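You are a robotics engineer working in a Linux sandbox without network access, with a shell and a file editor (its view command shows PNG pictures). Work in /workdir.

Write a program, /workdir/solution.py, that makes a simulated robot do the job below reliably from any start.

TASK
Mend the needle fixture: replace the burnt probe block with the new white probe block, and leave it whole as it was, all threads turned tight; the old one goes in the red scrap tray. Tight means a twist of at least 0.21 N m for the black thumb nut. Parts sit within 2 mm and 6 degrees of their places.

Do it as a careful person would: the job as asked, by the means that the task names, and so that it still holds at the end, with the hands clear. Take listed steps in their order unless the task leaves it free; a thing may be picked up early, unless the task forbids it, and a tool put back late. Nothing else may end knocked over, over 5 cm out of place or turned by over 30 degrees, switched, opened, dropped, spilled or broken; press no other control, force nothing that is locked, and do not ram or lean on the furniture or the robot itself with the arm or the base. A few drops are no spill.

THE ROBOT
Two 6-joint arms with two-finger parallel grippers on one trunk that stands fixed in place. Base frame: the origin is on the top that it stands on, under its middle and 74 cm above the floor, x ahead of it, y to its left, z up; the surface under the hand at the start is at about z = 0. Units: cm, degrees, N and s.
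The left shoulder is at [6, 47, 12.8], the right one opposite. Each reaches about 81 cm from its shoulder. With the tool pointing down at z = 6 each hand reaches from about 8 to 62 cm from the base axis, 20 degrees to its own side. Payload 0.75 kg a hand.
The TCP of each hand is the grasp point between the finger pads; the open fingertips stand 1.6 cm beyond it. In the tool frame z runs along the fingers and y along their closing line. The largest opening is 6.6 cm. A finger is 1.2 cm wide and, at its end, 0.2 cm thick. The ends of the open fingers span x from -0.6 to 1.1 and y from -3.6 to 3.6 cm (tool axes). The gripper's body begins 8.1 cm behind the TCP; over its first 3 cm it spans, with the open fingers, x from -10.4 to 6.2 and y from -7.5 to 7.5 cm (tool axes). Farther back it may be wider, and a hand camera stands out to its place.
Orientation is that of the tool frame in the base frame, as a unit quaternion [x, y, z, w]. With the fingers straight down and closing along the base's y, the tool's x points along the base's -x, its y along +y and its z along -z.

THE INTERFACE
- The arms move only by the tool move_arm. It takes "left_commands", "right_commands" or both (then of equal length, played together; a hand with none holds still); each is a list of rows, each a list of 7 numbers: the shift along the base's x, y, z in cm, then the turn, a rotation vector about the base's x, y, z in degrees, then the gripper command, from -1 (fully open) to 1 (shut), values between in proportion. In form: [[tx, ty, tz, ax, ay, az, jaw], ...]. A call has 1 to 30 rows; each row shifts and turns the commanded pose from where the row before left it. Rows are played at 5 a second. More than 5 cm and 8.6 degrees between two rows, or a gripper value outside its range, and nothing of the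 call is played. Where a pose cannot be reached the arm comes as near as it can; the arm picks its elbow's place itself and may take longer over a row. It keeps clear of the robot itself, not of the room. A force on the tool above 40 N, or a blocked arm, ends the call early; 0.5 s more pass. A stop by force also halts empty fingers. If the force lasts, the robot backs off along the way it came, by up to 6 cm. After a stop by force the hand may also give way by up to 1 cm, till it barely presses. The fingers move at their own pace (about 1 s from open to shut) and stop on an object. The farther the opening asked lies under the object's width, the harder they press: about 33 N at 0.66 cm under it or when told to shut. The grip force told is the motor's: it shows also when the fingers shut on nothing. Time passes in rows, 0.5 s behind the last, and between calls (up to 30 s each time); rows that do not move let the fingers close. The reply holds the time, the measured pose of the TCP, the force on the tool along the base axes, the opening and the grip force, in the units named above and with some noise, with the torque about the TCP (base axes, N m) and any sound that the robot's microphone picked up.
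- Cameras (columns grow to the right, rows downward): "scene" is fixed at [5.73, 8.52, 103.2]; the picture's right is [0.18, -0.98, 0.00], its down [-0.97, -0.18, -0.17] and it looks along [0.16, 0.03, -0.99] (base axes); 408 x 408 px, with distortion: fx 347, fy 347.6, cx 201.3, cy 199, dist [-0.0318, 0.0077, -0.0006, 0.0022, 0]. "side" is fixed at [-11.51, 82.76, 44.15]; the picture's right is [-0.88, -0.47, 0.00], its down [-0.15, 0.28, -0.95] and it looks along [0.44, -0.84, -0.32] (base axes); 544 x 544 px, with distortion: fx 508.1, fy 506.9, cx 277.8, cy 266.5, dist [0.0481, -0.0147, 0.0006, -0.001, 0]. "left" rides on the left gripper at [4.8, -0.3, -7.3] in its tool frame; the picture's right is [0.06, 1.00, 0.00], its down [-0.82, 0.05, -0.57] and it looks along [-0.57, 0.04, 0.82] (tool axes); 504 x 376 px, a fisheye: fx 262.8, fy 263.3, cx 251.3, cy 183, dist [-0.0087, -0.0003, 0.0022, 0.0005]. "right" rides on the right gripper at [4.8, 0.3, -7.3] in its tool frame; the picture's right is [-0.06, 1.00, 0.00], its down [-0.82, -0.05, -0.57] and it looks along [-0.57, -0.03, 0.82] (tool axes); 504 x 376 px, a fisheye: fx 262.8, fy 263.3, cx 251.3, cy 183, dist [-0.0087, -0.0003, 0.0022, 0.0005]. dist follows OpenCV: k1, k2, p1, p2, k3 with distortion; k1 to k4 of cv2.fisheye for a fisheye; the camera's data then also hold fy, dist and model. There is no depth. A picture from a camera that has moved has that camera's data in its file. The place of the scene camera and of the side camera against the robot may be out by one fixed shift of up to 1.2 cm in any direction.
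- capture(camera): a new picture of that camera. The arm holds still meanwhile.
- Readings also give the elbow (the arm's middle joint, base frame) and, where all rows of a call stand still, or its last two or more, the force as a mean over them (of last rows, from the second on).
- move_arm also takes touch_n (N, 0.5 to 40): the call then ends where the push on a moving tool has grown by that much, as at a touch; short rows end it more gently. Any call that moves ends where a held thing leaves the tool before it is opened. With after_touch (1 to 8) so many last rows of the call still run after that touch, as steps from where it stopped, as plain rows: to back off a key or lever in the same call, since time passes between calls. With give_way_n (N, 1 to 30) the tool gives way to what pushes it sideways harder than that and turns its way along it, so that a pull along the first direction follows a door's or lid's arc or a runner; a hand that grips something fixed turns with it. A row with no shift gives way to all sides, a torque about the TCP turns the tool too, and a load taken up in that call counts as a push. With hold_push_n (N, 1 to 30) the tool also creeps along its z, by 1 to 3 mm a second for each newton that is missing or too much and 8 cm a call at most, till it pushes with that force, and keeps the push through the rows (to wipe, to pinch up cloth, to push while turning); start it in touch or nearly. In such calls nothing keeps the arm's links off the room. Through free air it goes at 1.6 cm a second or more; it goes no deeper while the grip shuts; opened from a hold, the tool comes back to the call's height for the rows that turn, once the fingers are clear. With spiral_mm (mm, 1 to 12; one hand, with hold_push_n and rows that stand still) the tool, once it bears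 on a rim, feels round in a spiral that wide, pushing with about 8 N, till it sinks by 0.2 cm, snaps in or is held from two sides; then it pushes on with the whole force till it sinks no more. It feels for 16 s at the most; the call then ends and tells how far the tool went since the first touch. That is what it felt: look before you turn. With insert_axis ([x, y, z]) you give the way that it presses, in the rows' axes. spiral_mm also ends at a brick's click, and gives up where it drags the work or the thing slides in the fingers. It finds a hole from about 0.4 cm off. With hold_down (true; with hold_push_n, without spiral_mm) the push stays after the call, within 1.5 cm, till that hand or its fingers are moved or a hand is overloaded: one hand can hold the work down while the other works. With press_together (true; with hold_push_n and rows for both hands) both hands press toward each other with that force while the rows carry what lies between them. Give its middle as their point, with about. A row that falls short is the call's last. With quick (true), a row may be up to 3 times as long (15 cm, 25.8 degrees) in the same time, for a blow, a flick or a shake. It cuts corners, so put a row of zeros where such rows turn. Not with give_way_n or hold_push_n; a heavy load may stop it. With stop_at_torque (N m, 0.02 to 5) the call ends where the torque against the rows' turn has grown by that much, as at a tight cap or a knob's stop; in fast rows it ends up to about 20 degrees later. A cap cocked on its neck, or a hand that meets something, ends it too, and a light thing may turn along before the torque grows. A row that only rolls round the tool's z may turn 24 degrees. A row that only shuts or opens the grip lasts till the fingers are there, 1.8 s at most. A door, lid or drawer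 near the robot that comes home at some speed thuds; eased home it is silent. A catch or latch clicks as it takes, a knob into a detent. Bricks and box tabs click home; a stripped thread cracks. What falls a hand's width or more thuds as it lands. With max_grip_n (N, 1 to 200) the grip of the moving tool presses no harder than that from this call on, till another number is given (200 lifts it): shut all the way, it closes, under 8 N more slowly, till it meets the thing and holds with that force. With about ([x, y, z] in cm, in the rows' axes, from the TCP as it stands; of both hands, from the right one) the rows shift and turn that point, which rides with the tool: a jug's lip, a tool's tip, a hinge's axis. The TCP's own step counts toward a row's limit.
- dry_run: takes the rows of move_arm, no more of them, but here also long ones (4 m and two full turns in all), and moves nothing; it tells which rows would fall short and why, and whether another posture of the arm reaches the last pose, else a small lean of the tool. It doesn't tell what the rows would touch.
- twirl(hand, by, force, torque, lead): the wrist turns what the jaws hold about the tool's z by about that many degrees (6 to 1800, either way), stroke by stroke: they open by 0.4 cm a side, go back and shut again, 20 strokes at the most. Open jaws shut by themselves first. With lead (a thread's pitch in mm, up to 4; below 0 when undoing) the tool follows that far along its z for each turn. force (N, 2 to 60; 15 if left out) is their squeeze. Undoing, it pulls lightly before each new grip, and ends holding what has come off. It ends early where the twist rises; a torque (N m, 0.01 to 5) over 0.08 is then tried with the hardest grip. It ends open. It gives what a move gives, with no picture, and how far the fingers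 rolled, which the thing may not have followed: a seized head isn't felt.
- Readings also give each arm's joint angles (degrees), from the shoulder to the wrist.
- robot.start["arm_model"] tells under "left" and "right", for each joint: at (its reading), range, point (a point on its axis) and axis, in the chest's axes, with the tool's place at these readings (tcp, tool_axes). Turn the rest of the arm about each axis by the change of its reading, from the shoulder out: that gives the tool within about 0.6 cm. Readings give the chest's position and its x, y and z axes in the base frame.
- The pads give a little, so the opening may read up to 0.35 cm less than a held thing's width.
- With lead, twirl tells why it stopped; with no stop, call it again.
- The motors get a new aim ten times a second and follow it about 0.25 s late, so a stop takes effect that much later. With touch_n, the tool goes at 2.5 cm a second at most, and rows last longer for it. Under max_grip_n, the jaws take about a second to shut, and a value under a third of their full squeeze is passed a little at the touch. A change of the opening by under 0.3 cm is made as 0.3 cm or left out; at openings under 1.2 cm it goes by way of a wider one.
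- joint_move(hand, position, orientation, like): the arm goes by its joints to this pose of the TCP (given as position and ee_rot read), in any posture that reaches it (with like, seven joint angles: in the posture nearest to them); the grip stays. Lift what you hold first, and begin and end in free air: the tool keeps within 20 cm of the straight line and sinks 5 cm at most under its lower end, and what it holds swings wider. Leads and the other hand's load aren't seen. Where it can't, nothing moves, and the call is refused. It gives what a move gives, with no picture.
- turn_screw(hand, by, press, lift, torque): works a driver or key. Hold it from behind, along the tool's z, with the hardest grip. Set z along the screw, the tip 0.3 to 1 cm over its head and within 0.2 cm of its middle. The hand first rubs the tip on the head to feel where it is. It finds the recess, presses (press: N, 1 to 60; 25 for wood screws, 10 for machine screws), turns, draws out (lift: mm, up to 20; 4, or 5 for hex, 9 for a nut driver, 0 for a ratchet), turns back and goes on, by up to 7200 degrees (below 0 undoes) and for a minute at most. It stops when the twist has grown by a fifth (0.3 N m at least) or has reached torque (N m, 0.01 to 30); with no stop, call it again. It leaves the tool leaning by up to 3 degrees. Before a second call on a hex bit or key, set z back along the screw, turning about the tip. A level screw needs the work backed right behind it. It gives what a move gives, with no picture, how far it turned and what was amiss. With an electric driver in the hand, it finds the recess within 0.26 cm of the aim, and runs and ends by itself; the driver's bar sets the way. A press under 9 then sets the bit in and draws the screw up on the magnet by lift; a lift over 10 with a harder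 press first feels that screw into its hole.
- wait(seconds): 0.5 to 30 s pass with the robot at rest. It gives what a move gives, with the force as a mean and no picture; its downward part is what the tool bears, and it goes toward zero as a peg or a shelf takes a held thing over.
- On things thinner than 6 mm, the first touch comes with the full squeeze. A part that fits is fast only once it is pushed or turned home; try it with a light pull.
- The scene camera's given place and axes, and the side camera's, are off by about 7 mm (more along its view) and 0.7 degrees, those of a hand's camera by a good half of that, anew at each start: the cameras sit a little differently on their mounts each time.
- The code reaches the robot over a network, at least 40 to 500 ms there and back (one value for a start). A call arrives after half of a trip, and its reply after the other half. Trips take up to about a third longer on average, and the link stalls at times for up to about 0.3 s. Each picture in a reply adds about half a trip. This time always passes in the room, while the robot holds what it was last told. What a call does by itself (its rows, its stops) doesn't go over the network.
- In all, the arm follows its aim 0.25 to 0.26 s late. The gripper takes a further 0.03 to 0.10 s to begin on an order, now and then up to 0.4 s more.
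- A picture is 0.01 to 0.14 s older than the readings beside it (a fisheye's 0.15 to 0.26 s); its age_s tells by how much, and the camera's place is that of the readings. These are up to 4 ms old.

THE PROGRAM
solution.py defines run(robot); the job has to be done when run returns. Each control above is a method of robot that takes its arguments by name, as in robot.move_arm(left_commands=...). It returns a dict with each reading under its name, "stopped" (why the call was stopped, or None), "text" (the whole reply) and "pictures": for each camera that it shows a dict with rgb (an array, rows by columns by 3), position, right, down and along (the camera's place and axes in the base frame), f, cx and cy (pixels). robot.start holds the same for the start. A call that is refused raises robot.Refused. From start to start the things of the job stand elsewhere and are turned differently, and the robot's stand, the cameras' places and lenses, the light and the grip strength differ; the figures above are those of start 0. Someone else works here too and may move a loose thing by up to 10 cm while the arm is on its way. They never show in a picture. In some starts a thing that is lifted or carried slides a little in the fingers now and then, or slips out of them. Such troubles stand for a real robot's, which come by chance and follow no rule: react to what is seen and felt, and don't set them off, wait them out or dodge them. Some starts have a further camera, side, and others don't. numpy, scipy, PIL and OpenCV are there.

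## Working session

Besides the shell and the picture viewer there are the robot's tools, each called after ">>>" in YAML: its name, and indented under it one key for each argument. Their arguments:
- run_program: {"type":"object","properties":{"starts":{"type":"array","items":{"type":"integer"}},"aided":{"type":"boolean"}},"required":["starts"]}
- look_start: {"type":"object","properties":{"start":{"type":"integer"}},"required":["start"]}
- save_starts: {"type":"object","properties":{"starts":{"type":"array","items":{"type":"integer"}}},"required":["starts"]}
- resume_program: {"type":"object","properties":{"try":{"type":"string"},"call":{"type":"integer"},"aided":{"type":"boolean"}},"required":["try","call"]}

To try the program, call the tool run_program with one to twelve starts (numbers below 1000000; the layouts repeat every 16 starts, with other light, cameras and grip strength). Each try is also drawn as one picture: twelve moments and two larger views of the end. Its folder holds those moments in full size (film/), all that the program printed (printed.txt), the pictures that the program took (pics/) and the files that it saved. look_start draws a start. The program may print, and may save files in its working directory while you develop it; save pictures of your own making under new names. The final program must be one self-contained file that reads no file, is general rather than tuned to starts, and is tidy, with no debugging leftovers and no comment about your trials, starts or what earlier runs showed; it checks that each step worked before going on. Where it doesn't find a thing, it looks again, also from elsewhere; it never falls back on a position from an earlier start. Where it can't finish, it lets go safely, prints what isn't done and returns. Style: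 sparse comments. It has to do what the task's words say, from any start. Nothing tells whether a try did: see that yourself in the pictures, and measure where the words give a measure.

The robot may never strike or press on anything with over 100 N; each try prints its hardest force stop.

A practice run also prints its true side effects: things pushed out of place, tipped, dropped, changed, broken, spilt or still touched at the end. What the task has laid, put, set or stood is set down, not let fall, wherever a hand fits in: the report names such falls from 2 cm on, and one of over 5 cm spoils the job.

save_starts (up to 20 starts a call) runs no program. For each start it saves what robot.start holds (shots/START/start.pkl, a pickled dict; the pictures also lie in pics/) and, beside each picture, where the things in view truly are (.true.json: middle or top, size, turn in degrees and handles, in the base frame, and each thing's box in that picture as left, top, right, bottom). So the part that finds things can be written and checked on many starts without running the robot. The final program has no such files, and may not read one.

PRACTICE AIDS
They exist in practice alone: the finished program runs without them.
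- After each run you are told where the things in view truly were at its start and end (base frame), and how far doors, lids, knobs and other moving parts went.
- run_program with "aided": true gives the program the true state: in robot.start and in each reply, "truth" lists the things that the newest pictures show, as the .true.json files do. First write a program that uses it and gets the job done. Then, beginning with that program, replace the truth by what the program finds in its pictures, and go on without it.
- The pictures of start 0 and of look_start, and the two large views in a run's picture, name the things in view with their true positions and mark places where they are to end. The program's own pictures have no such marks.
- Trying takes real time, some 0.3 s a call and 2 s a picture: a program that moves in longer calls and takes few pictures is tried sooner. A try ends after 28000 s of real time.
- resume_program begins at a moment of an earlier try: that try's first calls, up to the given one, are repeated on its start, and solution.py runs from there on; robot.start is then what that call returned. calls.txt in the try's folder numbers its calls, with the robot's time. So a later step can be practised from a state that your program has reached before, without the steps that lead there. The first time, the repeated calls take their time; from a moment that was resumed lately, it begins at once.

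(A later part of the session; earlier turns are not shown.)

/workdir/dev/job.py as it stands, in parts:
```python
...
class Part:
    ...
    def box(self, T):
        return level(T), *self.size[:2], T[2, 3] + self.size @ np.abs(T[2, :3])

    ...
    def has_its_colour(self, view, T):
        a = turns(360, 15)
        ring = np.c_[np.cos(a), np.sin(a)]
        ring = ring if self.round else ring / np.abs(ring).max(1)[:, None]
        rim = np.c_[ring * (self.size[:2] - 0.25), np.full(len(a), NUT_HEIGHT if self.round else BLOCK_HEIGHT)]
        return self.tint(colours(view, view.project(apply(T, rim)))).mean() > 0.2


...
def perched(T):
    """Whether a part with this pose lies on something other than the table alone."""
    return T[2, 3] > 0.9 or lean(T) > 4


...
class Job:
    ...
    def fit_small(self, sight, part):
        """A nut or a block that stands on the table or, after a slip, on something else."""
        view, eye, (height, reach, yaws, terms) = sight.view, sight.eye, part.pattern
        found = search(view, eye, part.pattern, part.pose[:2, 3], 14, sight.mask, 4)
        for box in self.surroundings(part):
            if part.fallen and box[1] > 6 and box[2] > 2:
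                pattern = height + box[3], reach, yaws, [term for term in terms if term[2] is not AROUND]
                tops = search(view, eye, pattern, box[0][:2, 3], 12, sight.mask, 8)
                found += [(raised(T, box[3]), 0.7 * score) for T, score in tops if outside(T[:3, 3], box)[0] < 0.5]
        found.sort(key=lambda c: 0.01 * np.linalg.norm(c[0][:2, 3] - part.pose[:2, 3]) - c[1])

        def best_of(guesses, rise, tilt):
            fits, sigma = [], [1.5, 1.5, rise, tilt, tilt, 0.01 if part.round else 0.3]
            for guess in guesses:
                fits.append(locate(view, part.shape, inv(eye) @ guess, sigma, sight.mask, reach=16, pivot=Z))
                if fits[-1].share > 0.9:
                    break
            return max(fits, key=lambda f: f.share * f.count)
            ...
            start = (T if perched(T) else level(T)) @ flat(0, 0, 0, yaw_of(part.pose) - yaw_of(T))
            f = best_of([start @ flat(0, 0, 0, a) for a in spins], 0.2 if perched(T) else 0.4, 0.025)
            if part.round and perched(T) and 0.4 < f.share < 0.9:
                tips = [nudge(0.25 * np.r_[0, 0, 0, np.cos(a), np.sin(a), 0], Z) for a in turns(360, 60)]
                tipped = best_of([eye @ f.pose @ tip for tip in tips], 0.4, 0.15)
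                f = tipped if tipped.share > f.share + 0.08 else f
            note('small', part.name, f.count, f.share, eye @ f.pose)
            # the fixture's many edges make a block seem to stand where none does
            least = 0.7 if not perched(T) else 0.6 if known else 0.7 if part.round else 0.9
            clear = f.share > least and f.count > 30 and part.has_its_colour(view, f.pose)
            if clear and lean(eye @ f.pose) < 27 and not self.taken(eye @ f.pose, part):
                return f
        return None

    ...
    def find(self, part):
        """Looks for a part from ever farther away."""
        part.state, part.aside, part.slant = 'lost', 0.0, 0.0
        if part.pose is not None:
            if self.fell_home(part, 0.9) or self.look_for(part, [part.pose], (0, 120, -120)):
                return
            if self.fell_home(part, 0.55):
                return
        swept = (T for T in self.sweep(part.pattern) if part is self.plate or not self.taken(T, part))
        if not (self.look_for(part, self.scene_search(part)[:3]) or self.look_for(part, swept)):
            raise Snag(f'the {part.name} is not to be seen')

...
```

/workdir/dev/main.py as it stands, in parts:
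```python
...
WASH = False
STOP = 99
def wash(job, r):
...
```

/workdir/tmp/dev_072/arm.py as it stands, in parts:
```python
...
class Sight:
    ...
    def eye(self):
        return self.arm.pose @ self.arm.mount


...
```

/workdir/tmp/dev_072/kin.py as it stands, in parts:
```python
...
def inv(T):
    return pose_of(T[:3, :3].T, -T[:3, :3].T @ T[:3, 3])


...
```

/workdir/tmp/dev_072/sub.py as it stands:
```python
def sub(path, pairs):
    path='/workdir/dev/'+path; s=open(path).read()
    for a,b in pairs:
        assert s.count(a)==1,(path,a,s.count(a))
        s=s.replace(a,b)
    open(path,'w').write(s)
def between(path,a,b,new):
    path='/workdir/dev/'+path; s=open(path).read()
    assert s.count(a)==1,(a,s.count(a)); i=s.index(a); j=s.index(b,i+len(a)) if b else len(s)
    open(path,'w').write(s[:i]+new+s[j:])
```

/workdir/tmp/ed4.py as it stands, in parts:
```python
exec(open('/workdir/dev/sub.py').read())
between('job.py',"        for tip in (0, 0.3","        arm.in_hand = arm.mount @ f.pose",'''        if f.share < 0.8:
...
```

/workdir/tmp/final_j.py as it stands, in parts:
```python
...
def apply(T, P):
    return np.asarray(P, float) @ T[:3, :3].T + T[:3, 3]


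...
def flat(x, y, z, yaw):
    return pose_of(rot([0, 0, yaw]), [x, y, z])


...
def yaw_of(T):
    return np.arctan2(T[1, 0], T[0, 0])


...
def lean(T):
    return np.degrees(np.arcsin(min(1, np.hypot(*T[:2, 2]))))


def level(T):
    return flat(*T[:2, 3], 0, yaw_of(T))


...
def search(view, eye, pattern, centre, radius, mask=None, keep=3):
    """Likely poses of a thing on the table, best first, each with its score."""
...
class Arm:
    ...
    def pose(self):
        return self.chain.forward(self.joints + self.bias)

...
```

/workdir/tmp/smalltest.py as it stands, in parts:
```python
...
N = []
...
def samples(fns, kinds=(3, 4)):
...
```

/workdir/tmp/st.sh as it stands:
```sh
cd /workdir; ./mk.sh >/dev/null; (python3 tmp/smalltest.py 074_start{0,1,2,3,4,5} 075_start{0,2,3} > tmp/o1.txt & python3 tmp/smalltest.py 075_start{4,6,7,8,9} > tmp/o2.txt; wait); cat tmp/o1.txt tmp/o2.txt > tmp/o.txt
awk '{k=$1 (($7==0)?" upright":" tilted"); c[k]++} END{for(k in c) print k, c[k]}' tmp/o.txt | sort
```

View /workdir/tmp/a.png

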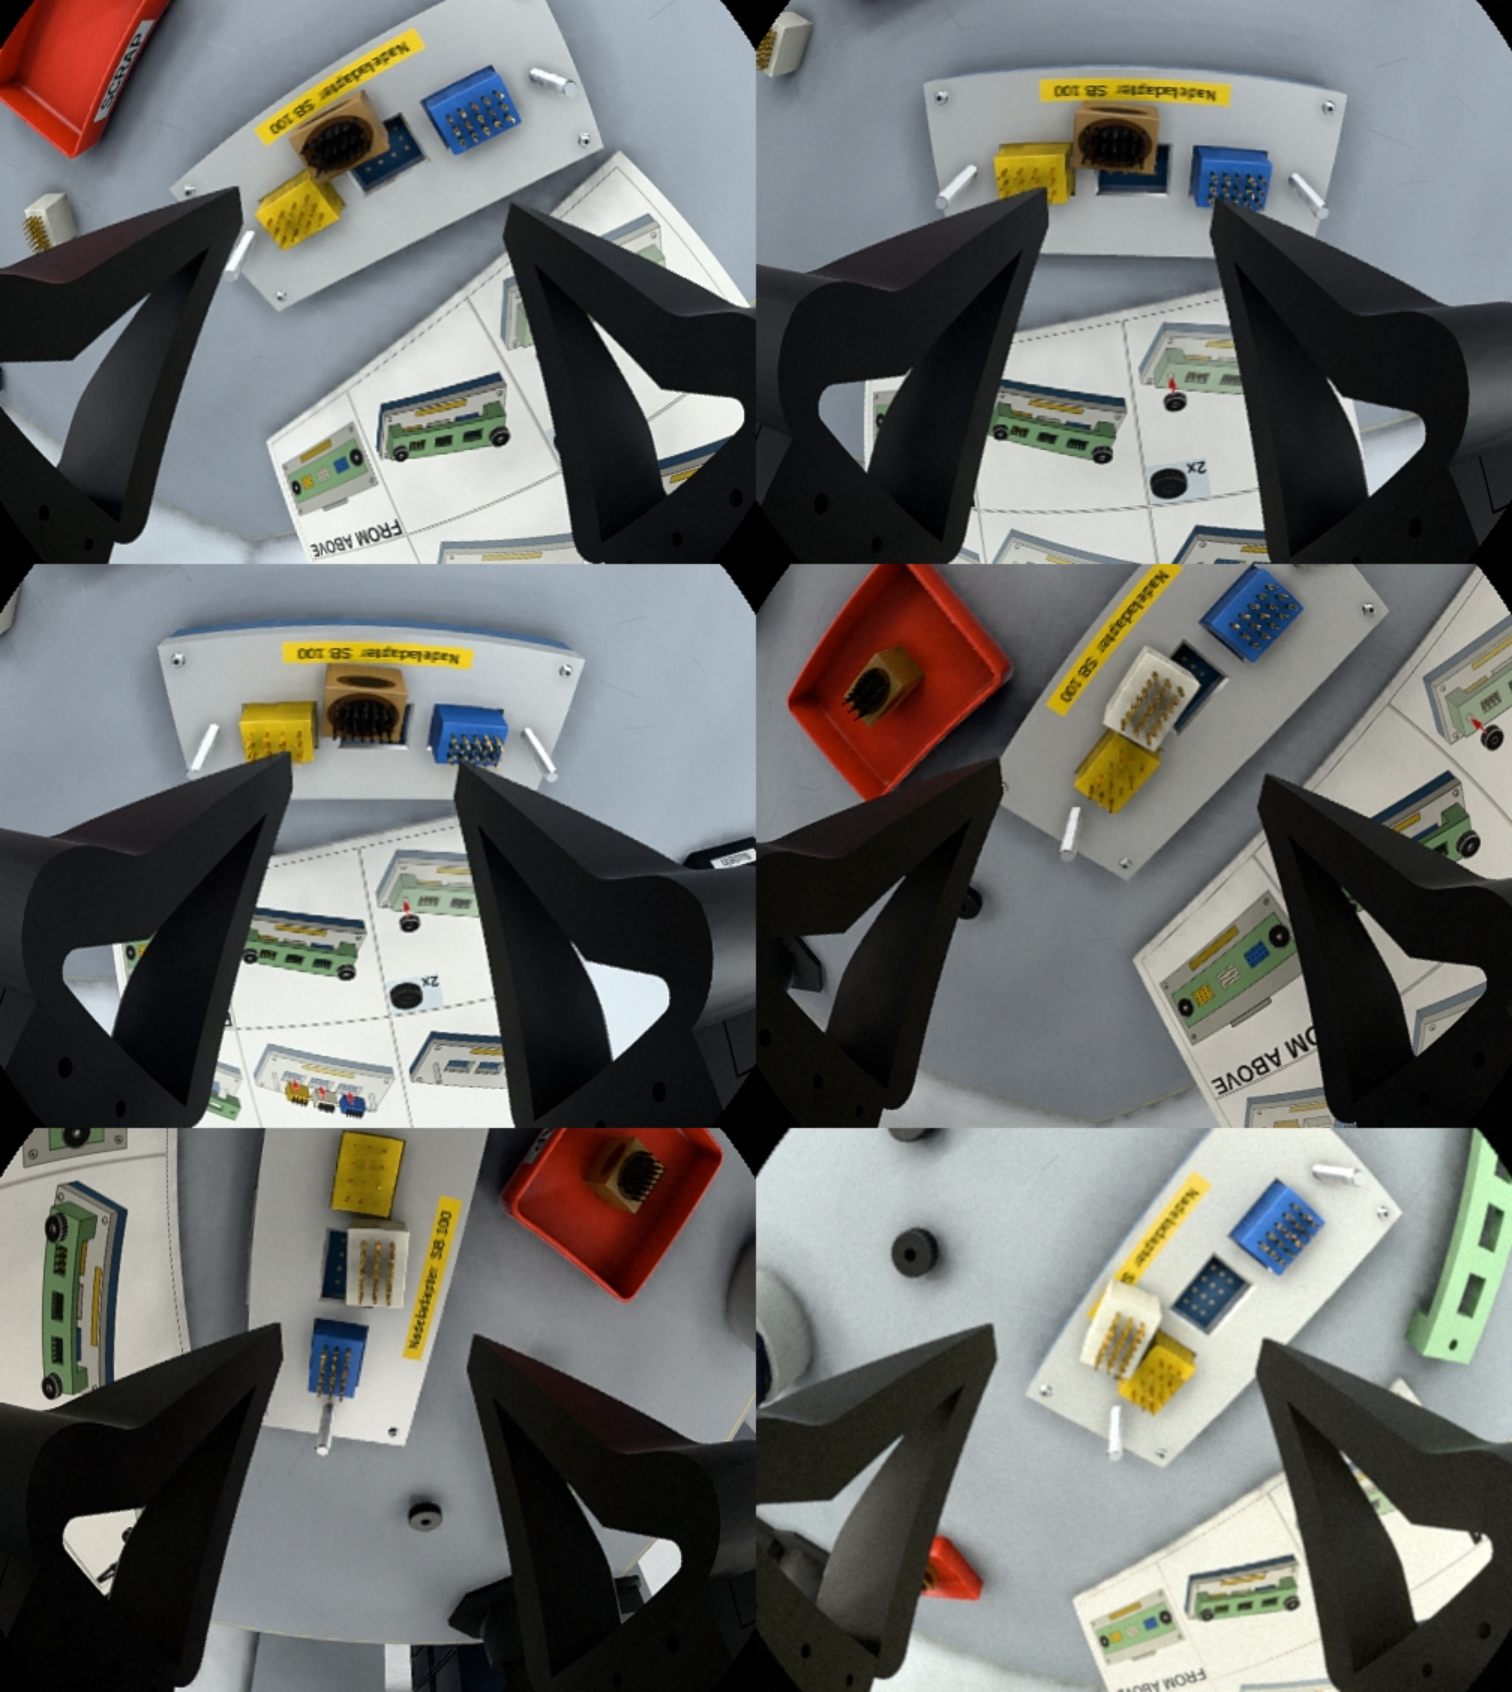

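```bash
cd /workdir && grep -n "PATTERN" dev/find.py && sed -n 1,75p dev/find.py && cat > tmp/stat.py <<'EOF'
import sys
exec(open('/workdir/tmp/smalltest.py').read().split("if __name__ == '__main__':")[0])
for fn, d, job, s, part, tr in samples(sys.argv[1:]):
    if s.eye[2,3] < 19: continue
    part.measured=False; part.pose=level(part.pose); N.clear()
    f = job.fit_small(s, part)
    for n in N:
        T=n[4]
        if not perched(T) or n[2]<30 or n[3]<0.75: continue
        c = apply(T, [0, 0, 2.1]); dy = (np.degrees(yaw_of(T)) - tr[2] + 90) % 180 - 90
        ok = np.linalg.norm(c - tr[0]) < 0.7 and abs(dy) < 8 and abs(lean(T) - tr[1]) < 8
        print('ok ' if ok else 'BAD', f'{n[3]:.2f}', n[2], fn, d['call'], part.name[:5], 'tilt', tr[1], part.has_its_colour(s.view, inv(s.eye) @ T))
EOF
mv tmp/stat.py tmp/pst.py; (python3 tmp/pst.py 074_start{0,1,2,3,4,5} 075_start{0,2,3} > tmp/o1.txt & python3 tmp/pst.py 075_start{4,6,7,8,9} > tmp/o2.txt; wait); cat tmp/o1.txt tmp/o2.txt | sort -k2 -r | grep True
```

```text
116:SHUT_PATTERN = 5.3, 13, turns(360, 4), PLATE_TERMS + [(0.5, yellow, [(0, -4.8, 5, 2)])]
117:OPEN_PATTERN = 4.0, 9, turns(360, 6), [(0.5, blue, [(-5, 0, 1.8, 1.3)]), (0.5, yellow, [(5, 0, 1.8, 1.3)]),
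119:PLATE_PATTERN = 2.6, 13, turns(180, 4), PLATE_TERMS
120:TRAY_PATTERN = 2.4, 10.5, turns(180, 6), [(1, red, [(0, 0, 6.5, 5)]), (-0.5, red, [(0, 0, 8, 6.5), (0, 0, 6.5, 5)])]
122:WHITE_PATTERN = 2.7, 5, [0], [(1, cream, [(0, 0, 1.3, 1.3)]), (-1, cream, AROUND), (-0.4, unlike_table, AROUND)]
123:BURNT_PATTERN = 2.4, 5, [0], [(0.7, dark, [(0, 0, 1.4, 1.4)]), (0.6, brown, [(0, 0, 2, 2)]),
125:SCRAP_PATTERN = 2.8, 3, [0], [(1, dark, [(0, 0, 1.3, 1.3)])]
126:NUT_PATTERN = 1.4, 4, [0], [(1, black, [(0, 0, 1.1, 1.1)]), (-0.7, unlike_table, [(0, 0, 3, 3), (0, 0, 2, 2)])]
CELL = 0.25


def colours(view, uv):
    """Log colour against the table's."""
    log = np.log(view.soft + 12)
    grey = (np.ptp(log, axis=2) < 0.4) & (log[..., 1] > 4.2)
    return view.sample(uv, log) - np.median(log[grey] if grey.any() else log[0], axis=0)


def chart(view, eye, centre, half, z, mask=None):
    """The plane at height z seen from above: its colours, where it is in sight, and its points."""
    steps = np.arange(-half, half + CELL / 2, CELL)
    P = np.stack(np.meshgrid(centre[0] + steps, centre[1] + steps, [z], indexing='xy'), -1)[:, :, 0]
    Q = apply(inv(eye), P)
    uv = view.project(Q)
    seen = view.inside(uv, 1) & (Q[..., 2] > 1)
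    if mask is not None:
        seen &= view.sample(uv, mask) == 0
    return colours(view, uv), seen, P


def ramp(x, low, high):
    return np.clip((x - low) / (high - low), 0, 1)


def green(c):
    return ramp(np.minimum(c[..., 1] - c[..., 0], c[..., 1] - c[..., 2]), 0.03, 0.1)


def red(c):
    return ramp(c[..., 0] - c[..., 1], 0.5, 0.9)


def yellow(c):
    return ramp(c[..., :2].min(-1) - c[..., 2], 0.4, 0.9)


def blue(c):
    return ramp(c[..., 2] - c[..., 0], 0.4, 0.9)


def cream(c):
    return ramp(c[..., :2].min(-1) - c[..., 2], 0.03, 0.2) * ramp(c[..., 1], -0.7, -0.4) * (1 - red(c))


def dark(c):
    return ramp(-c[..., 1], 0.2, 0.6) * (1 - red(c))


def brown(c):
    return ramp(c[..., 0] - c[..., 2], 0.15, 0.45) * ramp(-c[..., 1], -0.2, 0.1) * (1 - red(c))


def black(c):
    return ramp(-c.max(-1), 0.2, 0.7)


def unlike_table(c):
    return np.maximum(ramp(np.abs(c.mean(-1) + 0.08), 0.25, 0.6), ramp(np.ptp(c, axis=-1), 0.1, 0.25))


def stencil(boxes, yaw, reach):
    """Mean over the first box, less the ones that follow; a box is x, y and its half sizes."""
    steps = np.arange(-round(reach / CELL), round(reach / CELL) + 1) * CELL
    P = np.stack(np.meshgrid(steps, steps), -1) @ rot([0, 0, yaw])[:2, :2]
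    inside = [np.all(np.abs(P - b[:2]) <= b[2:], -1) for b in np.array(boxes, float)]
    k = (inside[0] & ~np.any(inside[1:], 0)).astype(np.float32)
    return k / k.sum()


def search(view, eye, pattern, centre, radius, mask=None, keep=3):
    """Likely poses of a thing on the table, best first, each with its score."""
    height, reach, yaws, terms = pattern
    c, seen, P = chart(view, eye, centre, radius + reach, height, mask)
BAD 0.95 35 075_start2 335 burnt tilt 61 True
BAD 0.87 53 075_start2 339 burnt tilt 61 True
BAD 0.85 93 075_start8 257 burnt tilt 0 True
BAD 0.85 49 075_start2 331 burnt tilt 61 True
BAD 0.84 92 075_start6 385 white tilt 30 True
BAD 0.81 89 075_start2 354 burnt tilt 61 True
BAD 0.80 88 075_start6 380 white tilt 30 True
BAD 0.80 67 075_start6 407 white tilt 30 True
BAD 0.80 107 075_start2 357 burnt tilt 61 True
BAD 0.79 69 075_start6 375 white tilt 30 True
BAD 0.79 103 075_start2 277 burnt tilt 60 True
BAD 0.79 103 075_start2 274 burnt tilt 60 True
BAD 0.78 86 075_start6 472 white tilt 49 True
BAD 0.78 103 075_start6 401 white tilt 30 True
BAD 0.77 100 075_start6 427 white tilt 30 True
BAD 0.75 83 075_start7 359 burnt tilt 61 True
ok  1.00 99 075_start3 277 burnt tilt 0 True
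ok  1.00 116 075_start9 373 white tilt 0 True
ok  1.00 110 075_start0 365 white tilt 0 True
ok  0.99 115 074_start2 292 burnt tilt 0 True
ok  0.99 114 075_start9 370 white tilt 0 True
ok  0.99 114 075_start9 280 burnt tilt 0 True
ok  0.99 109 075_start8 282 burnt tilt 0 True
ok  0.98 114 075_start9 277 burnt tilt 0 True
ok  0.98 112 074_start2 289 burnt tilt 0 True
ok  0.97 112 074_start1 268 burnt tilt 0 True
ok  0.97 107 074_start5 353 white tilt 0 True
ok  0.96 111 074_start5 293 burnt tilt 0 True
ok  0.95 78 075_start8 270 burnt tilt 0 True
ok  0.95 128 075_start4 282 burnt tilt 0 True
ok  0.95 121 075_start8 279 burnt tilt 0 True
ok  0.94 114 075_start3 274 burnt tilt 0 True
ok  0.94 109 074_start4 286 burnt tilt 0 True
ok  0.93 109 075_start6 295 burnt tilt 0 True
ok  0.93 109 075_start4 285 burnt tilt 0 True
ok  0.93 109 074_start4 289 burnt tilt 0 True
ok  0.93 108 075_start8 305 burnt tilt 0 True
ok  0.92 106 075_start4 353 white tilt 0 True
ok  0.91 123 075_start0 368 white tilt 0 True
ok  0.91 123 074_start5 289 burnt tilt 0 True
ok  0.90 99 075_start8 262 burnt tilt 0 True
ok  0.89 88 074_start1 265 burnt tilt 0 True
ok  0.89 117 075_start8 260 burnt tilt 0 True
ok  0.85 100 075_start8 316 burnt tilt 0 True
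ok  0.82 91 074_start5 356 white tilt 0 True
ok  0.81 80 075_start6 292 burnt tilt 0 True
```

```bash
cd /workdir && cat > tmp/ed5.py <<'EOF'
exec(open('/workdir/dev/sub.py').read())
sub('job.py', [
('''                tops = search(view, eye, pattern, box[0][:2, 3], 12, sight.mask, 8)
''', '''                tops = search(view, eye, pattern, box[0][:2, 3], 12, sight.mask, 8)
                tops.append((flat(*part.pose[:2, 3], 0, 0), 0.3))
'''),
('''            least = 0.7 if not perched(T) else 0.6 if known else 0.7 if part.round else 0.9
            clear = f.share > least and f.count > 30 and part.has_its_colour(view, f.pose)
''', '''            doubtful = perched(T) and not (known or part.round)
            share, count = (0.88, 60) if doubtful else (0.6 if known and perched(T) else 0.7, 30)
            clear = f.share > share and f.count > count and part.has_its_colour(view, f.pose)
'''),
('[part.pose], (0, 120, -120)):', '[part.pose], (0, 120, -120, 60, -60)):'),
])
EOF
python3 tmp/ed5.py && bash tmp/st.sh && grep '^BAD' tmp/o.txt; grep '^none' tmp/o.txt | awk '$7==0'; grep -n "PERCH" -A14 dev/main.py | sed -n 1,90p
```

```text
BAD tilted 2
none tilted 56
none upright 10
ok upright 31
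BAD  5/3 383 white h22 tilt 87 z 5.5 0.73 103 lean 1 err [10.5 -2.4 -3.4] 46
BAD  5/3 390 white h22 tilt 31 z 4.4 0.74 69 lean 0 err [ 18.  -11.5  -2.2] 70
none 4/5 351 white h22 tilt 0 z 5.1
none 4/5 356 white h22 tilt 0 z 5.1
none 5/0 253 burnt h22 tilt 0 z 2.1
none 5/0 255 burnt h22 tilt 0 z 2.1
none 5/0 258 burnt h22 tilt 0 z 2.1
none 5/0 360 white h22 tilt 0 z 5.1
none 5/0 362 white h22 tilt 0 z 5.1
none 5/6 292 burnt h23 tilt 0 z 5.1
none 5/8 257 burnt h22 tilt 0 z 5.1
none 5/8 316 burnt h23 tilt 0 z 5.1
90:PERCH = 0
91-def perch(job, r):
92:    rng = np.random.default_rng(int(abs(r.start['right_position'][0] * 1000 + r.start['left_position'][1] * 77777)) + PERCH)
93-    def drop(self, part):
94-        arm = self.arm
95-        k = np.sign(part.seat[0, 3])
96-        if part.round: d = np.array([-k * rng.uniform(1.9, 4.0), rng.uniform(-1.8, 1.8)]); rise = rng.uniform(1.8, 3.2)
97-        else: d = np.array([rng.uniform(-1.1, 1.1), rng.uniform(0.6, 3.2) * rng.choice([-1, 1])]); rise = rng.uniform(2.7, 5)
98-        goal = self.fixture @ flat(d[0], d[1], 0, 0 if part.round else rng.uniform(-0.15, 0.15)) @ inv(self.fixture) @ self.seat_goal(part, rise)
99-        if part.round: goal = flat(*(self.fixture[:3, :2] @ d), 0) @ self.seat_goal(part, rise)
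100-        self.travel(raised(goal, 1.5)); arm.settle(goal, 0.2, 0.3, 1, 2)
101-        arm.held = None
102-        arm.grip(arm.width + 0.9); arm.move(raised(arm.pose, 4)); arm.move(flat(*rng.uniform(-3, 3, 2), 0, 0) @ arm.pose); arm.grip(0)
103-        arm.held = part
104-        arm.grip(6.6)
105-        o = r.capture(camera=arm.hand)
106-        F = inv(self.fixture)
--
240:        if PERCH: perch(job, r)
241-        if HUG: hug(job, r)
242-        if WASH: wash(job, r)
243-        if INTRAY: intray(job, r)
244-        if STALE: stale(job, r)
245-        if NEAR: near(job, r)
246-        if SLIPS: slips(job, r)
247-        for i, (name, step, *args) in list(enumerate(job.steps()))[first:STOP]:
248-            note('=====', name)
249-            if not job.attempt(step, *args):
250-                print('NOT DONE', name); job.withdraw(); return
251-            r.mark(str(i + 1), (job, i + 1, r.before + len(r.log) - 1))
252-        print('elbow', min(o['right_elbow'][1] for _, _, o in r.log if 'right_elbow' in o), max(o['left_elbow'][1] for _, _, o in r.log if 'left_elbow' in o))
253-        job.withdraw(); print('ALL DONE', job.new.pose[:2, 3].round(1), job.tray[:2, 3].round(1), job.fixture[:2, 3].round(1))
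254-    finally:
```

```bash
cd /workdir && ./mk.sh && sed -i 's/^PERCH = 0/PERCH = 1/; s/^STOP = 99/STOP = 7/' solution.py && grep -n "^PERCH\|^STOP\|^COCK" solution.py && sed -n 106,125p dev/main.py
```

```text
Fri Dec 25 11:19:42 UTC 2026
2107:COCK = False
2132:PERCH = 1
2250:STOP = 7
        F = inv(self.fixture)
        name = {'thumb nut': 'black thumb nut', 'burnt block': 'burnt probe block', 'white block': 'white probe block'}[part.name]
        arm.grip(0)
        note('DROPPED', part.name, d, rise)
        print('dropped', part.name, d.round(1), round(rise, 1), [(apply(F, t['centre']).round(1).tolist(), t['tilt']) for t in o.get('truth', []) if t['name'] == name and 'centre' in t])
        raise Snag('test slip')
    todo = {job.nuts[0], job.old, job.new, 'nut on'}
    a, b = Job.lift_out, Job.insert
    def lift_out(self, part, by):
        a(self, part, by)
        if part in todo and part is not self.new:
            todo.remove(part); drop(self, part)
    def insert(self, part, entry, rest):
        key = 'nut on' if part.round else part
        if key in todo:
            todo.remove(key); drop(self, part)
        b(self, part, entry, rest)
    Job.lift_out, Job.insert = lift_out, insert
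def drops(job, r):
    rng = np.random.default_rng(int(abs(r.start['right_position'][0] * 1000 + r.start['left_position'][1] * 77777)))
```

>>> run_program:
  starts: [0,2,3,4,6,7,8,9]
  aided: true

```text
start 0: the program ran to its end; ended at 676 s after 359 calls; force stops 0; side effects: none; picture: runs/076_start0/film.png
truly, at the start (base frame, cm): needle fixture middle [28.0, 20.5, 3.5], turned -90.0 degrees; blue probe block middle [27.7, 25.5, 3.9], turned -90.0 degrees; white probe block middle [20.7, 0.4, 2.1], turned -17.0 degrees; yellow probe block middle [27.7, 15.5, 3.9], turned -90.0 degrees; green guide plate middle [27.7, 20.5, 4.3], turned -90.0 degrees; black thumb nut middle [27.7, 29.3, 6.4], turned -90.0 degrees; black thumb nut middle [27.7, 11.7, 6.4], turned -90.0 degrees; burnt probe block middle [27.7, 20.5, 3.9], turned -90.0 degrees; red scrap tray top [21.9, -22.4, 0.4], turned -136.0 degrees; fixture leaflet middle [51.0, 3.0, 13.3], turned -94.0 degrees; red scrap tray middle [21.9, -22.4, 1.4], turned -136.0 degrees; needle bin middle [58.5, 57.0, 3.0], turned -90.0 degrees
truly, at the end (base frame, cm): needle fixture middle [28.0, 20.5, 3.5], turned -90.0 degrees; blue probe block middle [27.6, 25.5, 3.9], turned -90.0 degrees; white probe block middle [20.7, 0.4, 2.1], turned -17.0 degrees; yellow probe block middle [27.7, 15.5, 3.9], turned -90.0 degrees; green guide plate middle [4.1, 14.2, 1.3], turned -45.0 degrees; black thumb nut middle [9.2, 20.3, 0.8], turned -106.0 degrees; black thumb nut middle [13.9, 13.3, 0.8], turned 5.0 degrees; burnt probe block middle [26.8, 20.1, 4.4], turned -71.0 degrees; red scrap tray top [21.9, -22.4, 0.4], turned -136.0 degrees; red scrap tray middle [21.9, -22.4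, 1.4], turned -136.0 degrees; needle bin middle [58.5, 57.0, 3.0], turned -90.0 degrees
dropped thumb nut [ 4.  -0.9] 1.8 [([-5.0, -0.9, 6.6], 17), ([8.5, 0.8, 6.4], 0)]
test slip
dropped burnt block [0.1 2.1] 4.9 [([0.3, -0.7, 4.4], 61)]
test slip
the burnt block is not where it was
the burnt block is not where it was
the burnt block is not where it was
the burnt block is not where it was
the burnt block is out of reach
NOT DONE scrap the burnt block

start 2: the program ran to its end; ended at 579 s after 383 calls; force stops 0; side effects: none; picture: runs/076_start2/film.png
truly, at the start (base frame, cm): needle fixture middle [31.6, 3.8, 3.5], turned -90.0 degrees; blue probe block middle [31.3, 8.8, 3.9], turned -90.0 degrees; white probe block middle [24.2, -23.4, 2.1], turned 140.0 degrees; yellow probe block middle [31.3, -1.2, 3.9], turned -90.0 degrees; green guide plate middle [31.3, 3.8, 4.3], turned -90.0 degrees; black thumb nut middle [31.3, 12.6, 6.4], turned -90.0 degrees; black thumb nut middle [31.3, -5.0, 6.4], turned -90.0 degrees; burnt probe block middle [31.3, 3.8, 3.9], turned -90.0 degrees; red scrap tray top [13.7, -6.3, 0.4], turned -112.0 degrees; fixture leaflet middle [55.7, -12.8, 13.3], turned -106.0 degrees; red scrap tray middle [13.7, -6.3, 1.4], turned -112.0 degrees
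truly, at the end (base frame, cm): needle fixture middle [31.6, 3.8, 3.5], turned -90.0 degrees; blue probe block middle [31.3, 8.8, 3.9], turned -90.0 degrees; white probe block middle [31.3, 3.8, 3.9], turned -90.0 degrees; yellow probe block middle [31.3, -1.2, 3.9], turned -90.0 degrees; green guide plate middle [11.8, 19.0, 1.3], turned -16.0 degrees; black thumb nut middle [23.7, 25.1, 0.8], turned -66.0 degrees; black thumb nut middle [24.9, -19.0, 0.8], turned -88.0 degrees; burnt probe block middle [13.7, -6.1, 2.5], turned -22.0 degrees; red scrap tray top [13.7, -6.3, 0.4], turned -112.0 degrees; needle bin middle [63.5, 42.0, 3.0], turned -90.0 degrees; fixture leaflet middle [55.7, -12.8, 13.3], turned -106.0 degrees; red scrap tray middle [13.7, -6.3, 1.4], turned -112.0 degrees
dropped thumb nut [ 3.9 -0.8] 1.9 [([-5.0, -1.3, 6.6], 18), ([8.7, 0.5, 6.4], 0)]
test slip
dropped burnt block [-0.5  1.9] 4.6 [([-1.0, 1.0, 5.1], 0)]
test slip
dropped white block [0.4 0.9] 4.6 [([0.1, 0.4, 5.1], 0)]
test slip
elbow -48.61 48.42
ALL DONE [31.7  3.6] [14.1 -6.5] [31.7  3.7]

start 3: the program ran to its end; ended at 617 s after 414 calls; force stops 0; side effects: none; picture: runs/076_start3/film.png
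truly, at the start (base frame, cm): needle fixture middle [30.1, 7.6, 3.5], turned -97.0 degrees; blue probe block middle [30.3, 12.6, 3.9], turned -97.0 degrees; white probe block middle [17.9, -17.5, 2.1], turned -36.0 degrees; yellow probe block middle [29.1, 2.6, 3.9], turned -97.0 degrees; green guide plate middle [29.7, 7.6, 4.3], turned -97.0 degrees; black thumb nut middle [30.8, 16.3, 6.4], turned -97.0 degrees; black thumb nut middle [28.7, -1.1, 6.4], turned -97.0 degrees; burnt probe block middle [29.7, 7.6, 3.9], turned -97.0 degrees; red scrap tray top [3.0, -12.2, 0.4], turned -2.0 degrees; fixture leaflet middle [51.0, 1.0, 13.3], turned -97.0 degrees; red scrap tray middle [3.0, -12.2, 1.4], turned -2.0 degrees
truly, at the end (base frame, cm): needle fixture middle [30.0, 7.6, 3.5], turned -97.0 degrees; blue probe block middle [30.3, 12.6, 3.9], turned -97.0 degrees; white probe block middle [29.7, 7.6, 3.9], turned -97.0 degrees; yellow probe block middle [29.1, 2.6, 3.9], turned -97.0 degrees; green guide plate middle [22.3, 28.6, 1.3], turned -127.0 degrees; black thumb nut middle [15.0, 13.6, 0.8], turned -68.0 degrees; black thumb nut middle [24.8, -14.7, 0.8], turned -98.0 degrees; burnt probe block middle [2.9, -13.4, 2.5], turned -2.0 degrees; red scrap tray top [3.0, -12.2, 0.4], turned -2.0 degrees; needle bin middle [58.5, 47.0, 3.0], turned -90.0 degrees; red scrap tray middle [3.0, -12.2, 1.4], turned -2.0 degrees
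dropped thumb nut [3.5 0. ] 2.9 [([-4.7, 0.5, 6.7], 0), ([9.5, 0.9, 6.4], 0)]
test slip
dropped burnt block [-0.2  2.3] 2.9 [([0.5, 2.1, 5.1], 0)]
test slip
the burnt block is not where it was
dropped white block [ 0.6 -2.1] 4.5 [([2.0, -2.2, 5.1], 0)]
test slip
elbow -48.71 48.43
ALL DONE [29.9  8.2] [  3.2 -11.8] [29.9  8.3]

start 4: the program ran to its end; ended at 561 s after 375 calls; force stops 0; side effects: none; picture: runs/076_start4/film.png
truly, at the start (base frame, cm): needle fixture middle [33.9, 5.7, 3.5], turned -92.0 degrees; blue probe block middle [33.8, 10.7, 3.9], turned -92.0 degrees; white probe block middle [26.6, -15.9, 2.1], turned -54.0 degrees; yellow probe block middle [33.4, 0.8, 3.9], turned -92.0 degrees; green guide plate middle [33.6, 5.8, 4.3], turned -92.0 degrees; black thumb nut middle [34.0, 14.5, 6.4], turned -92.0 degrees; black thumb nut middle [33.2, -3.0, 6.4], turned -92.0 degrees; burnt probe block middle [33.6, 5.8, 3.9], turned -92.0 degrees; red scrap tray top [19.1, -2.9, 0.4], turned 69.0 degrees; fixture leaflet middle [53.8, 6.8, 13.3], turned -88.0 degrees; red scrap tray middle [19.1, -2.9, 1.4], turned 69.0 degrees
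truly, at the end (base frame, cm): 
dropped thumb nut [ 3.4 -0.6] 2.5 [([-8.7, -2.2, 6.4], 180), ([9.1, 0.3, 6.4], 0)]
test slip
dropped burnt block [-0.2 -1.9] 3.4 []
test slip
dropped white block [ 0.6 -1.1] 3.4 []
test slip
elbow -48.51 48.4
ALL DONE [33.6  6. ] [19.3 -2.6] [33.7  6.1]

start 6: the program ran to its end; ended at 726 s after 431 calls; force stops 0; side effects: none; picture: runs/076_start6/film.png
truly, at the start (base frame, cm): needle fixture middle [22.2, 13.4, 3.5], turned -104.0 degrees; blue probe block middle [23.0, 18.3, 3.9], turned -104.0 degrees; white probe block middle [26.6, -12.3, 2.1], turned 66.0 degrees; yellow probe block middle [20.6, 8.6, 3.9], turned -104.0 degrees; green guide plate middle [21.8, 13.5, 4.3], turned -104.0 degrees; black thumb nut middle [23.9, 22.0, 6.4], turned -104.0 degrees; black thumb nut middle [19.8, 4.9, 6.4], turned -104.0 degrees; burnt probe block middle [21.8, 13.5, 3.9], turned -104.0 degrees; red scrap tray top [10.0, -13.9, 0.4], turned 94.0 degrees; fixture leaflet middle [46.1, -9.8, 13.3], turned -78.0 degrees; red scrap tray middle [10.0, -13.9, 1.4], turned 94.0 degrees
truly, at the end (base frame, cm): needle fixture middle [22.2, 13.4, 3.5], turned -104.0 degrees; blue probe block middle [23.0, 18.3, 3.9], turned -104.0 degrees; white probe block middle [21.9, 13.4, 3.9], turned 76.0 degrees; yellow probe block middle [20.6, 8.6, 3.9], turned -104.0 degrees; green guide plate middle [37.5, 34.4, 1.3], turned -73.0 degrees; black thumb nut middle [7.7, 18.6, 0.8], turned -75.0 degrees; black thumb nut middle [27.5, 37.3, 0.8], turned -56.0 degrees; burnt probe block middle [9.9, -15.5, 2.5], turned -176.0 degrees; red scrap tray top [10.0, -13.8, 0.4], turned 94.0 degrees; needle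 bin middle [58.5, 47.0, 3.0], turned -90.0 degrees; fixture leaflet middle [46.1, -9.8, 13.3], turned -78.0 degrees; red scrap tray middle [10.0, -13.8, 1.4], turned 94.0 degrees
dropped thumb nut [4.  0.8] 1.9 [([-4.8, 0.9, 6.6], 17), ([8.7, -0.1, 6.4], 0)]
test slip
dropped burnt block [ 0.2 -2.8] 3.2 [([-0.1, -3.5, 5.1], 0)]
test slip
dropped white block [-1.  -1.6] 4.3 [([-0.8, -1.9, 5.1], 0)]
test slip
the white block has shifted in the fingers
elbow -48.51 48.41
ALL DONE [22.1 13.3] [  9.8 -13.6] [22.1 13.4]

start 7: the program ran to its end; ended at 1034 s after 596 calls; force stops 0; side effects: none; picture: runs/076_start7/film.png
truly, at the start (base frame, cm): needle fixture middle [36.6, 2.5, 3.5], turned -84.0 degrees; blue probe block middle [35.8, 7.5, 3.9], turned -84.0 degrees; white probe block middle [26.5, -13.2, 2.1], turned 135.0 degrees; yellow probe block middle [36.8, -2.5, 3.9], turned -84.0 degrees; green guide plate middle [36.3, 2.5, 4.3], turned -84.0 degrees; black thumb nut middle [35.4, 11.2, 6.4], turned -84.0 degrees; black thumb nut middle [37.1, -6.3, 6.4], turned -84.0 degrees; burnt probe block middle [36.3, 2.5, 3.9], turned -84.0 degrees; red scrap tray top [14.3, 0.5, 0.4], turned -13.0 degrees; fixture leaflet middle [60.1, -8.8, 13.3], turned -89.0 degrees; red scrap tray middle [14.3, 0.5, 1.4], turned -13.0 degrees
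truly, at the end (base frame, cm): needle fixture middle [36.7, 2.5, 3.5], turned -84.0 degrees; blue probe block middle [35.8, 7.4, 3.9], turned -84.0 degrees; white probe block middle [36.8, 2.5, 3.9], turned 96.0 degrees; yellow probe block middle [36.8, -2.5, 3.9], turned -84.0 degrees; green guide plate middle [22.2, 25.7, 1.3], turned -55.0 degrees; black thumb nut middle [20.5, 11.8, 0.8], turned -52.0 degrees; black thumb nut middle [27.2, -16.0, 0.8], turned -67.0 degrees; burnt probe block middle [16.4, 0.6, 1.7], turned -13.0 degrees; red scrap tray top [14.3, 0.5, 0.4], turned -13.0 degrees; needle bin middle [63.5, 52.0, 3.0], turned -90.0 degrees
dropped thumb nut [2.4 0.2] 1.9 [([-6.3, 1.1, 6.6], 16), ([9.0, 0.1, 6.3], 0)]
test slip
stopped in row 4 (left hand): the held thing left the tool; the commanded pose is now the measured one
dropped burnt block [-0.7 -0.8] 4.9 [([-1.3, 4.4, 4.3], 90)]
test slip
the fingers missed the burnt block
dropped white block [ 0.2 -1.1] 3.1 [([0.4, 1.0, 4.0], 58)]
test slip
the fingers missed the white block
the fingers missed the white block
the fingers missed the white block
the fingers missed the white block
the fingers missed the white block
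NOT DONE fit the white block

start 8: the program ran to its end; ended at 645 s after 369 calls; force stops 0; side effects: none; picture: runs/076_start8/film.png
truly, at the start (base frame, cm): needle fixture middle [35.8, 15.1, 3.5], turned -102.0 degrees; blue probe block middle [36.5, 20.1, 3.9], turned -102.0 degrees; white probe block middle [20.4, -5.5, 2.1], turned -49.0 degrees; yellow probe block middle [34.3, 10.3, 3.9], turned -102.0 degrees; green guide plate middle [35.4, 15.2, 4.3], turned -102.0 degrees; black thumb nut middle [37.3, 23.8, 6.4], turned -102.0 degrees; black thumb nut middle [33.5, 6.6, 6.4], turned -102.0 degrees; burnt probe block middle [35.4, 15.2, 3.9], turned -102.0 degrees; red scrap tray top [15.8, 8.2, 0.4], turned 94.0 degrees; red scrap tray middle [15.8, 8.2, 1.4], turned 94.0 degrees; fixture leaflet middle [56.9, 6.4, 13.3], turned -85.0 degrees
truly, at the end (base frame, cm): needle fixture middle [35.8, 15.1, 3.5], turned -102.0 degrees; blue probe block middle [36.5, 20.1, 3.9], turned -102.0 degrees; white probe block middle [35.5, 15.2, 3.9], turned -103.0 degrees; yellow probe block middle [34.3, 10.3, 3.9], turned -102.0 degrees; green guide plate middle [5.9, 21.8, 1.3], turned -177.0 degrees; black thumb nut middle [28.9, 35.1, 0.8], turned -72.0 degrees; black thumb nut middle [21.9, 21.1, 0.8], turned -148.0 degrees; burnt probe block middle [15.9, 8.2, 2.5], turned -86.0 degrees; red scrap tray top [15.8, 8.2, 0.4], turned 94.0 degrees; red scrap tray middle [15.8, 8.2, 1.4], turned 94.0 degrees; needle bin middle [63.5, 57.0, 3.0], turned -90.0 degrees
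dropped thumb nut [ 3.8 -1. ] 2.8 [([-5.1, -1.5, 6.6], 15), ([8.7, -0.1, 6.4], 0)]
test slip
dropped burnt block [ 0.8 -2.2] 4.2 [([1.6, -3.1, 5.1], 0)]
test slip
the white block is out of reach
dropped white block [ 0.8 -2.2] 4.4 [([0.5, -1.8, 5.1], 0)]
test slip
elbow -48.59 48.3
ALL DONE [35.5 15. ] [15.8  8.2] [35.5 15.1]

start 9: the program ran to its end; ended at 593 s after 393 calls; force stops 0; side effects: none; picture: runs/076_start9/film.png
truly, at the start (base frame, cm): needle fixture middle [27.1, 15.4, 3.5], turned -56.0 degrees; blue probe block middle [24.0, 19.4, 3.9], turned -56.0 degrees; white probe block middle [27.7, -7.4, 2.1], turned -104.0 degrees; yellow probe block middle [29.6, 11.1, 3.9], turned -56.0 degrees; green guide plate middle [26.8, 15.2, 4.3], turned -56.0 degrees; black thumb nut middle [21.9, 22.5, 6.4], turned -56.0 degrees; black thumb nut middle [31.8, 7.9, 6.4], turned -56.0 degrees; burnt probe block middle [26.8, 15.2, 3.9], turned -56.0 degrees; red scrap tray top [15.5, -12.6, 0.4], turned -141.0 degrees; fixture leaflet middle [51.7, 8.4, 13.3], turned -94.0 degrees; red scrap tray middle [15.5, -12.6, 1.4], turned -141.0 degrees; needle bin middle [58.5, 57.0, 3.0], turned -90.0 degrees
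truly, at the end (base frame, cm): needle fixture middle [27.1, 15.4, 3.5], turned -56.0 degrees; blue probe block middle [24.0, 19.4, 3.9], turned -56.0 degrees; white probe block middle [26.8, 15.2, 3.9], turned -56.0 degrees; yellow probe block middle [29.6, 11.1, 3.9], turned -56.0 degrees; green guide plate middle [28.1, 36.8, 1.3], turned -26.0 degrees; black thumb nut middle [9.0, 16.8, 0.8], turned -32.0 degrees; black thumb nut middle [4.0, 22.3, 0.8], turned 4.0 degrees; burnt probe block middle [15.1, -13.2, 2.5], turned -141.0 degrees; red scrap tray top [15.5, -12.6, 0.4], turned -141.0 degrees; needle bin middle [58.5, 57.0, 3.0], turned -90.0 degrees; red scrap tray middle [15.5, -12.6, 1.4], turned -141.0 degrees; fixture leaflet middle [51.7, 8.4, 13.3], turned -94.0 degrees
dropped thumb nut [ 2.6 -0.2] 2.0 [([-6.1, -0.1, 6.7], 0), ([8.9, 0.4, 6.4], 0)]
test slip
dropped burnt block [1.1 2.2] 3.9 [([1.3, 2.5, 5.1], 0)]
test slip
dropped white block [-0.1 -2.4] 5.0 [([0.4, -2.6, 5.1], 0)]
test slip
elbow -48.5 48.6
ALL DONE [26.9 15.2] [ 15.5 -12.5] [26.9 15.3]
```

```bash
cd /workdir && grep -n "DROPPED\|small\|seated\|SNAG" runs/076_start0/notes.txt | sed -n '/DROPPED burnt/,$p' | cut -c1-150 | head -50; echo; grep -n "DROPPED\|small\|seated\|SNAG" runs/076_start7/notes.txt | sed -n '/DROPPED white/,$p' | cut -c1-150 | grep -v "small" | head -30; sed -n '/^COCK/,/^PERCH/p' dev/main.py
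```

```text
301:[243 411] DROPPED burnt block [0.06 2.08] 4.88
302:[243 411] SNAG test slip
311:[251 418] seated 71 0.64 [-0.15 -0.1   0.84 -0.23 -0.35 -0.01]
313:[253 422] small burnt block 81 0.59 [25.15 18.94  2.94 56.37  0.55]
314:[253 422] small burnt block 81 0.67 [26.79 20.77  2.94 -0.87  0.36]
315:[253 422] small burnt block 62 0.52 [ 10.05   6.67   2.57 -94.59   0.19]
316:[253 422] small burnt block 0 0 [ 23.53   9.38   3.   -95.91   0.  ]
317:[253 422] small burnt block 0 0 [ 23.28   9.38   3.   -95.91   0.  ]
318:[253 422] small burnt block 0 0 [ 23.03   9.38   3.   -95.91   0.  ]
319:[253 422] small burnt block 0 0 [ 22.78   9.38   3.   -95.91   0.  ]
320:[253 422] small burnt block 0 0 [ 23.53   9.13   3.   -95.91   0.  ]
321:[253 422] small burnt block 63 0.73 [  9.62  14.2    2.52 -32.95   0.02]
323:[255 429] small burnt block 74 0.67 [25.82 20.    2.95 33.17  0.24]
324:[255 429] small burnt block 69 0.70 [ 25.2   21.05   2.98 -90.39   0.9 ]
325:[255 429] small burnt block 60 0.59 [ 33.97  21.78   3.01 -89.19   0.07]
327:[258 439] small burnt block 75 0.68 [27.47 19.36  2.96 -2.79  0.24]
328:[258 439] small burnt block 72 0.63 [ 10.46  19.84   0.03 -27.59   0.3 ]
329:[258 439] small burnt block 84 0.64 [ 8.48  6.51  2.56 46.69  0.18]
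330:[258 439] small burnt block 94 0.72 [ 25.4   22.53   2.84 -91.89   0.69]
331:[258 439] small burnt block 30 0.46 [24.15  9.58  3.   34.36  0.23]
332:[258 439] small burnt block 30 0.45 [24.16  9.56  3.   34.92  0.3 ]
333:[258 439] small burnt block 84 0.69 [  8.26  11.98   2.66 -44.59   0.6 ]
334:[258 439] small burnt block 85 0.67 [ 6.57 17.27  2.61 42.7   0.14]
335:[258 439] small burnt block 84 0.71 [  3.92  16.24   2.6  -44.28   0.45]
337:[260 450] small burnt block 87 0.65 [ 26.3   19.25   3.08 -97.9    0.76]
338:[260 450] small burnt block 83 0.61 [26.82 20.27  3.1  58.13  0.48]
340:[262 456] small burnt block 90 0.66 [27.28 19.9   3.04 42.14  0.76]
341:[262 456] small burnt block 83 0.73 [ 7.9   4.01  2.64 42.95  0.32]
342:[262 456] small burnt block 89 0.68 [27.07 21.2   2.98 13.07  0.69]
343:[262 456] small burnt block 79 0.55 [ 34.67  18.05  -0.09 -77.7    0.25]
344:[262 456] small burnt block 80 0.63 [ 31.31  18.62   2.99 -97.77   0.97]
345:[262 456] small burnt block 95 0.81 [ 26.9  -22.15  -0.01  30.98   0.06]
348:[266 466] small burnt block 45 0.40 [ 27.3  -22.23   0.16  43.03   0.18]
349:[266 466] small burnt block 73 0.54 [ 25.44 -27.4    0.15  50.61   0.44]
350:[266 466] small burnt block 66 0.58 [ 24.94 -28.07   0.11  53.94   0.46]
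351:[266 466] small burnt block 52 0.47 [ 26.28 -22.58  -0.01 134.41   0.42]
352:[266 466] SNAG the burnt block is not where it was
357:[270 472] small burnt block 72 0.65 [ 26.11 -26.42   0.12  49.92   0.29]
358:[270 472] small burnt block 69 0.53 [ 26.99 -21.04   0.1  132.98   0.58]
361:[272 478] small burnt block 80 0.73 [ 28.68 -24.43   0.02  31.71   0.88]
362:[272 478] small burnt block 84 0.63 [ 24.8  -28.81  -0.01 162.36   0.26]
363:[272 478] small burnt block 64 0.58 [ 26.92 -22.76   0.02  44.15   0.36]
366:[275 489] small burnt block 84 0.61 [ 28.16 -24.47   0.11  44.71   0.42]
367:[275 489] small burnt block 60 0.61 [ 27.64 -22.87  -0.05  75.42   0.38]
370:[277 496] small burnt block 97 0.87 [  26.71   21.16    3.07 -175.3     0.36]
371:[277 496] small burnt block 54 0.72 [ 27.   -26.56   0.01  68.     0.04]
372:[277 496] small burnt block 74 0.67 [ 27.26 -21.16  -0.13 133.35   0.37]
373:[277 496] small burnt block 81 0.71 [27.32 10.4   2.98 92.12  0.36]
376:[279 504] small burnt block 66 0.60 [ 27.32 -21.42   0.04 133.58   0.06]
391:[295 534] small burnt block 66 0.93 [ 27.17 -21.78  -0.3  132.74   0.38]

473:[378 644] DROPPED white block [ 0.24 -1.13] 3.09
474:[378 644] SNAG test slip
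483:[386 653] seated 80 0.68 [-0.59 -0.42  0.09  0.17  0.12 -0.15]
507:[402 692] seated 79 0.71 [ 0.07 -0.67  0.18  0.94  0.2  -0.44]
514:[407 698] seated 77 0.70 [-0.03 -0.42  0.41 -0.13 -0.03  0.14]
533:[422 719] SNAG the fingers missed the white block
542:[430 728] seated 72 0.64 [-0.02 -0.48  0.38  0.18 -0.08  0.06]
565:[446 771] seated 82 0.74 [-0.   -0.47  0.42  0.24 -0.16 -0.11]
572:[451 777] seated 72 0.66 [ 0.02 -0.48  0.41  0.17 -0.1   0.15]
588:[463 794] SNAG the fingers missed the white block
597:[471 803] seated 85 0.73 [-0.68 -0.48  0.37  0.13  0.74  0.02]
620:[487 846] seated 80 0.72 [ 0.01 -0.48  0.4   0.31 -0.14  0.06]
627:[492 852] seated 81 0.74 [-0.03 -0.47  0.46  0.28 -0.23  0.07]
646:[507 873] SNAG the fingers missed the white block
655:[515 883] seated 76 0.69 [ 0.   -0.51  0.39 -0.06 -0.07 -0.07]
679:[531 926] seated 85 0.72 [-0.65 -0.51  0.38  0.09 -0.02  0.16]
686:[536 932] seated 76 0.69 [-0.02 -0.5   0.47  0.21 -0.05  0.09]
702:[548 948] SNAG the fingers missed the white block
711:[556 958] seated 76 0.69 [-0.   -0.51  0.4   0.27 -0.12  0.09]
734:[572 998] seated 77 0.70 [-0.01 -0.52  0.39  0.09  0.05  0.36]
741:[577 1005] seated 80 0.71 [-0.02 -0.52  0.44 -0.06 -0.14  0.29]
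760:[592 1025] SNAG the fingers missed the white block
COCK = False
def cock(job, r):
    rng = np.random.default_rng(int(abs(r.start['right_position'][0] * 1000 + r.start['left_position'][1] * 77777)))
    def drop(self, part, rise, off):
        arm = self.arm
        d = rng.uniform(-1, 1, 2) * off
        arm.settle(self.fixture @ flat(d[0], d[1], 0, 0) @ inv(self.fixture) @ self.seat_goal(part, rise), 0.1, 0.2, 1, 3)
        arm.held = None
        note('DROPPED', part.name, d, arm.pose)
        arm.grip(arm.width + 0.9); arm.move(raised(arm.pose, 4)); arm.grip(0)
        arm.held = part
        truth(arm)
        raise Snag('test slip')
    todo = {job.nuts[0], job.old, job.new, 'nut on'}
    a, b = Job.lift_out, Job.insert
    def lift_out(self, part, by):
        a(self, part, by)
        if part in todo and part is not self.new:
            todo.remove(part); drop(self, part, 2.0 if part.round else 2.4, 0.1 if part.round else 0.7)
    def insert(self, part, entry, rest):
        key = 'nut on' if part.round else part
        if key in todo:
            todo.remove(key); drop(self, part, 2.0 if part.round else 2.4, 0.1 if part.round else 0.7)
        b(self, part, entry, rest)
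    Job.lift_out, Job.insert = lift_out, insert
PERCH = 0
```

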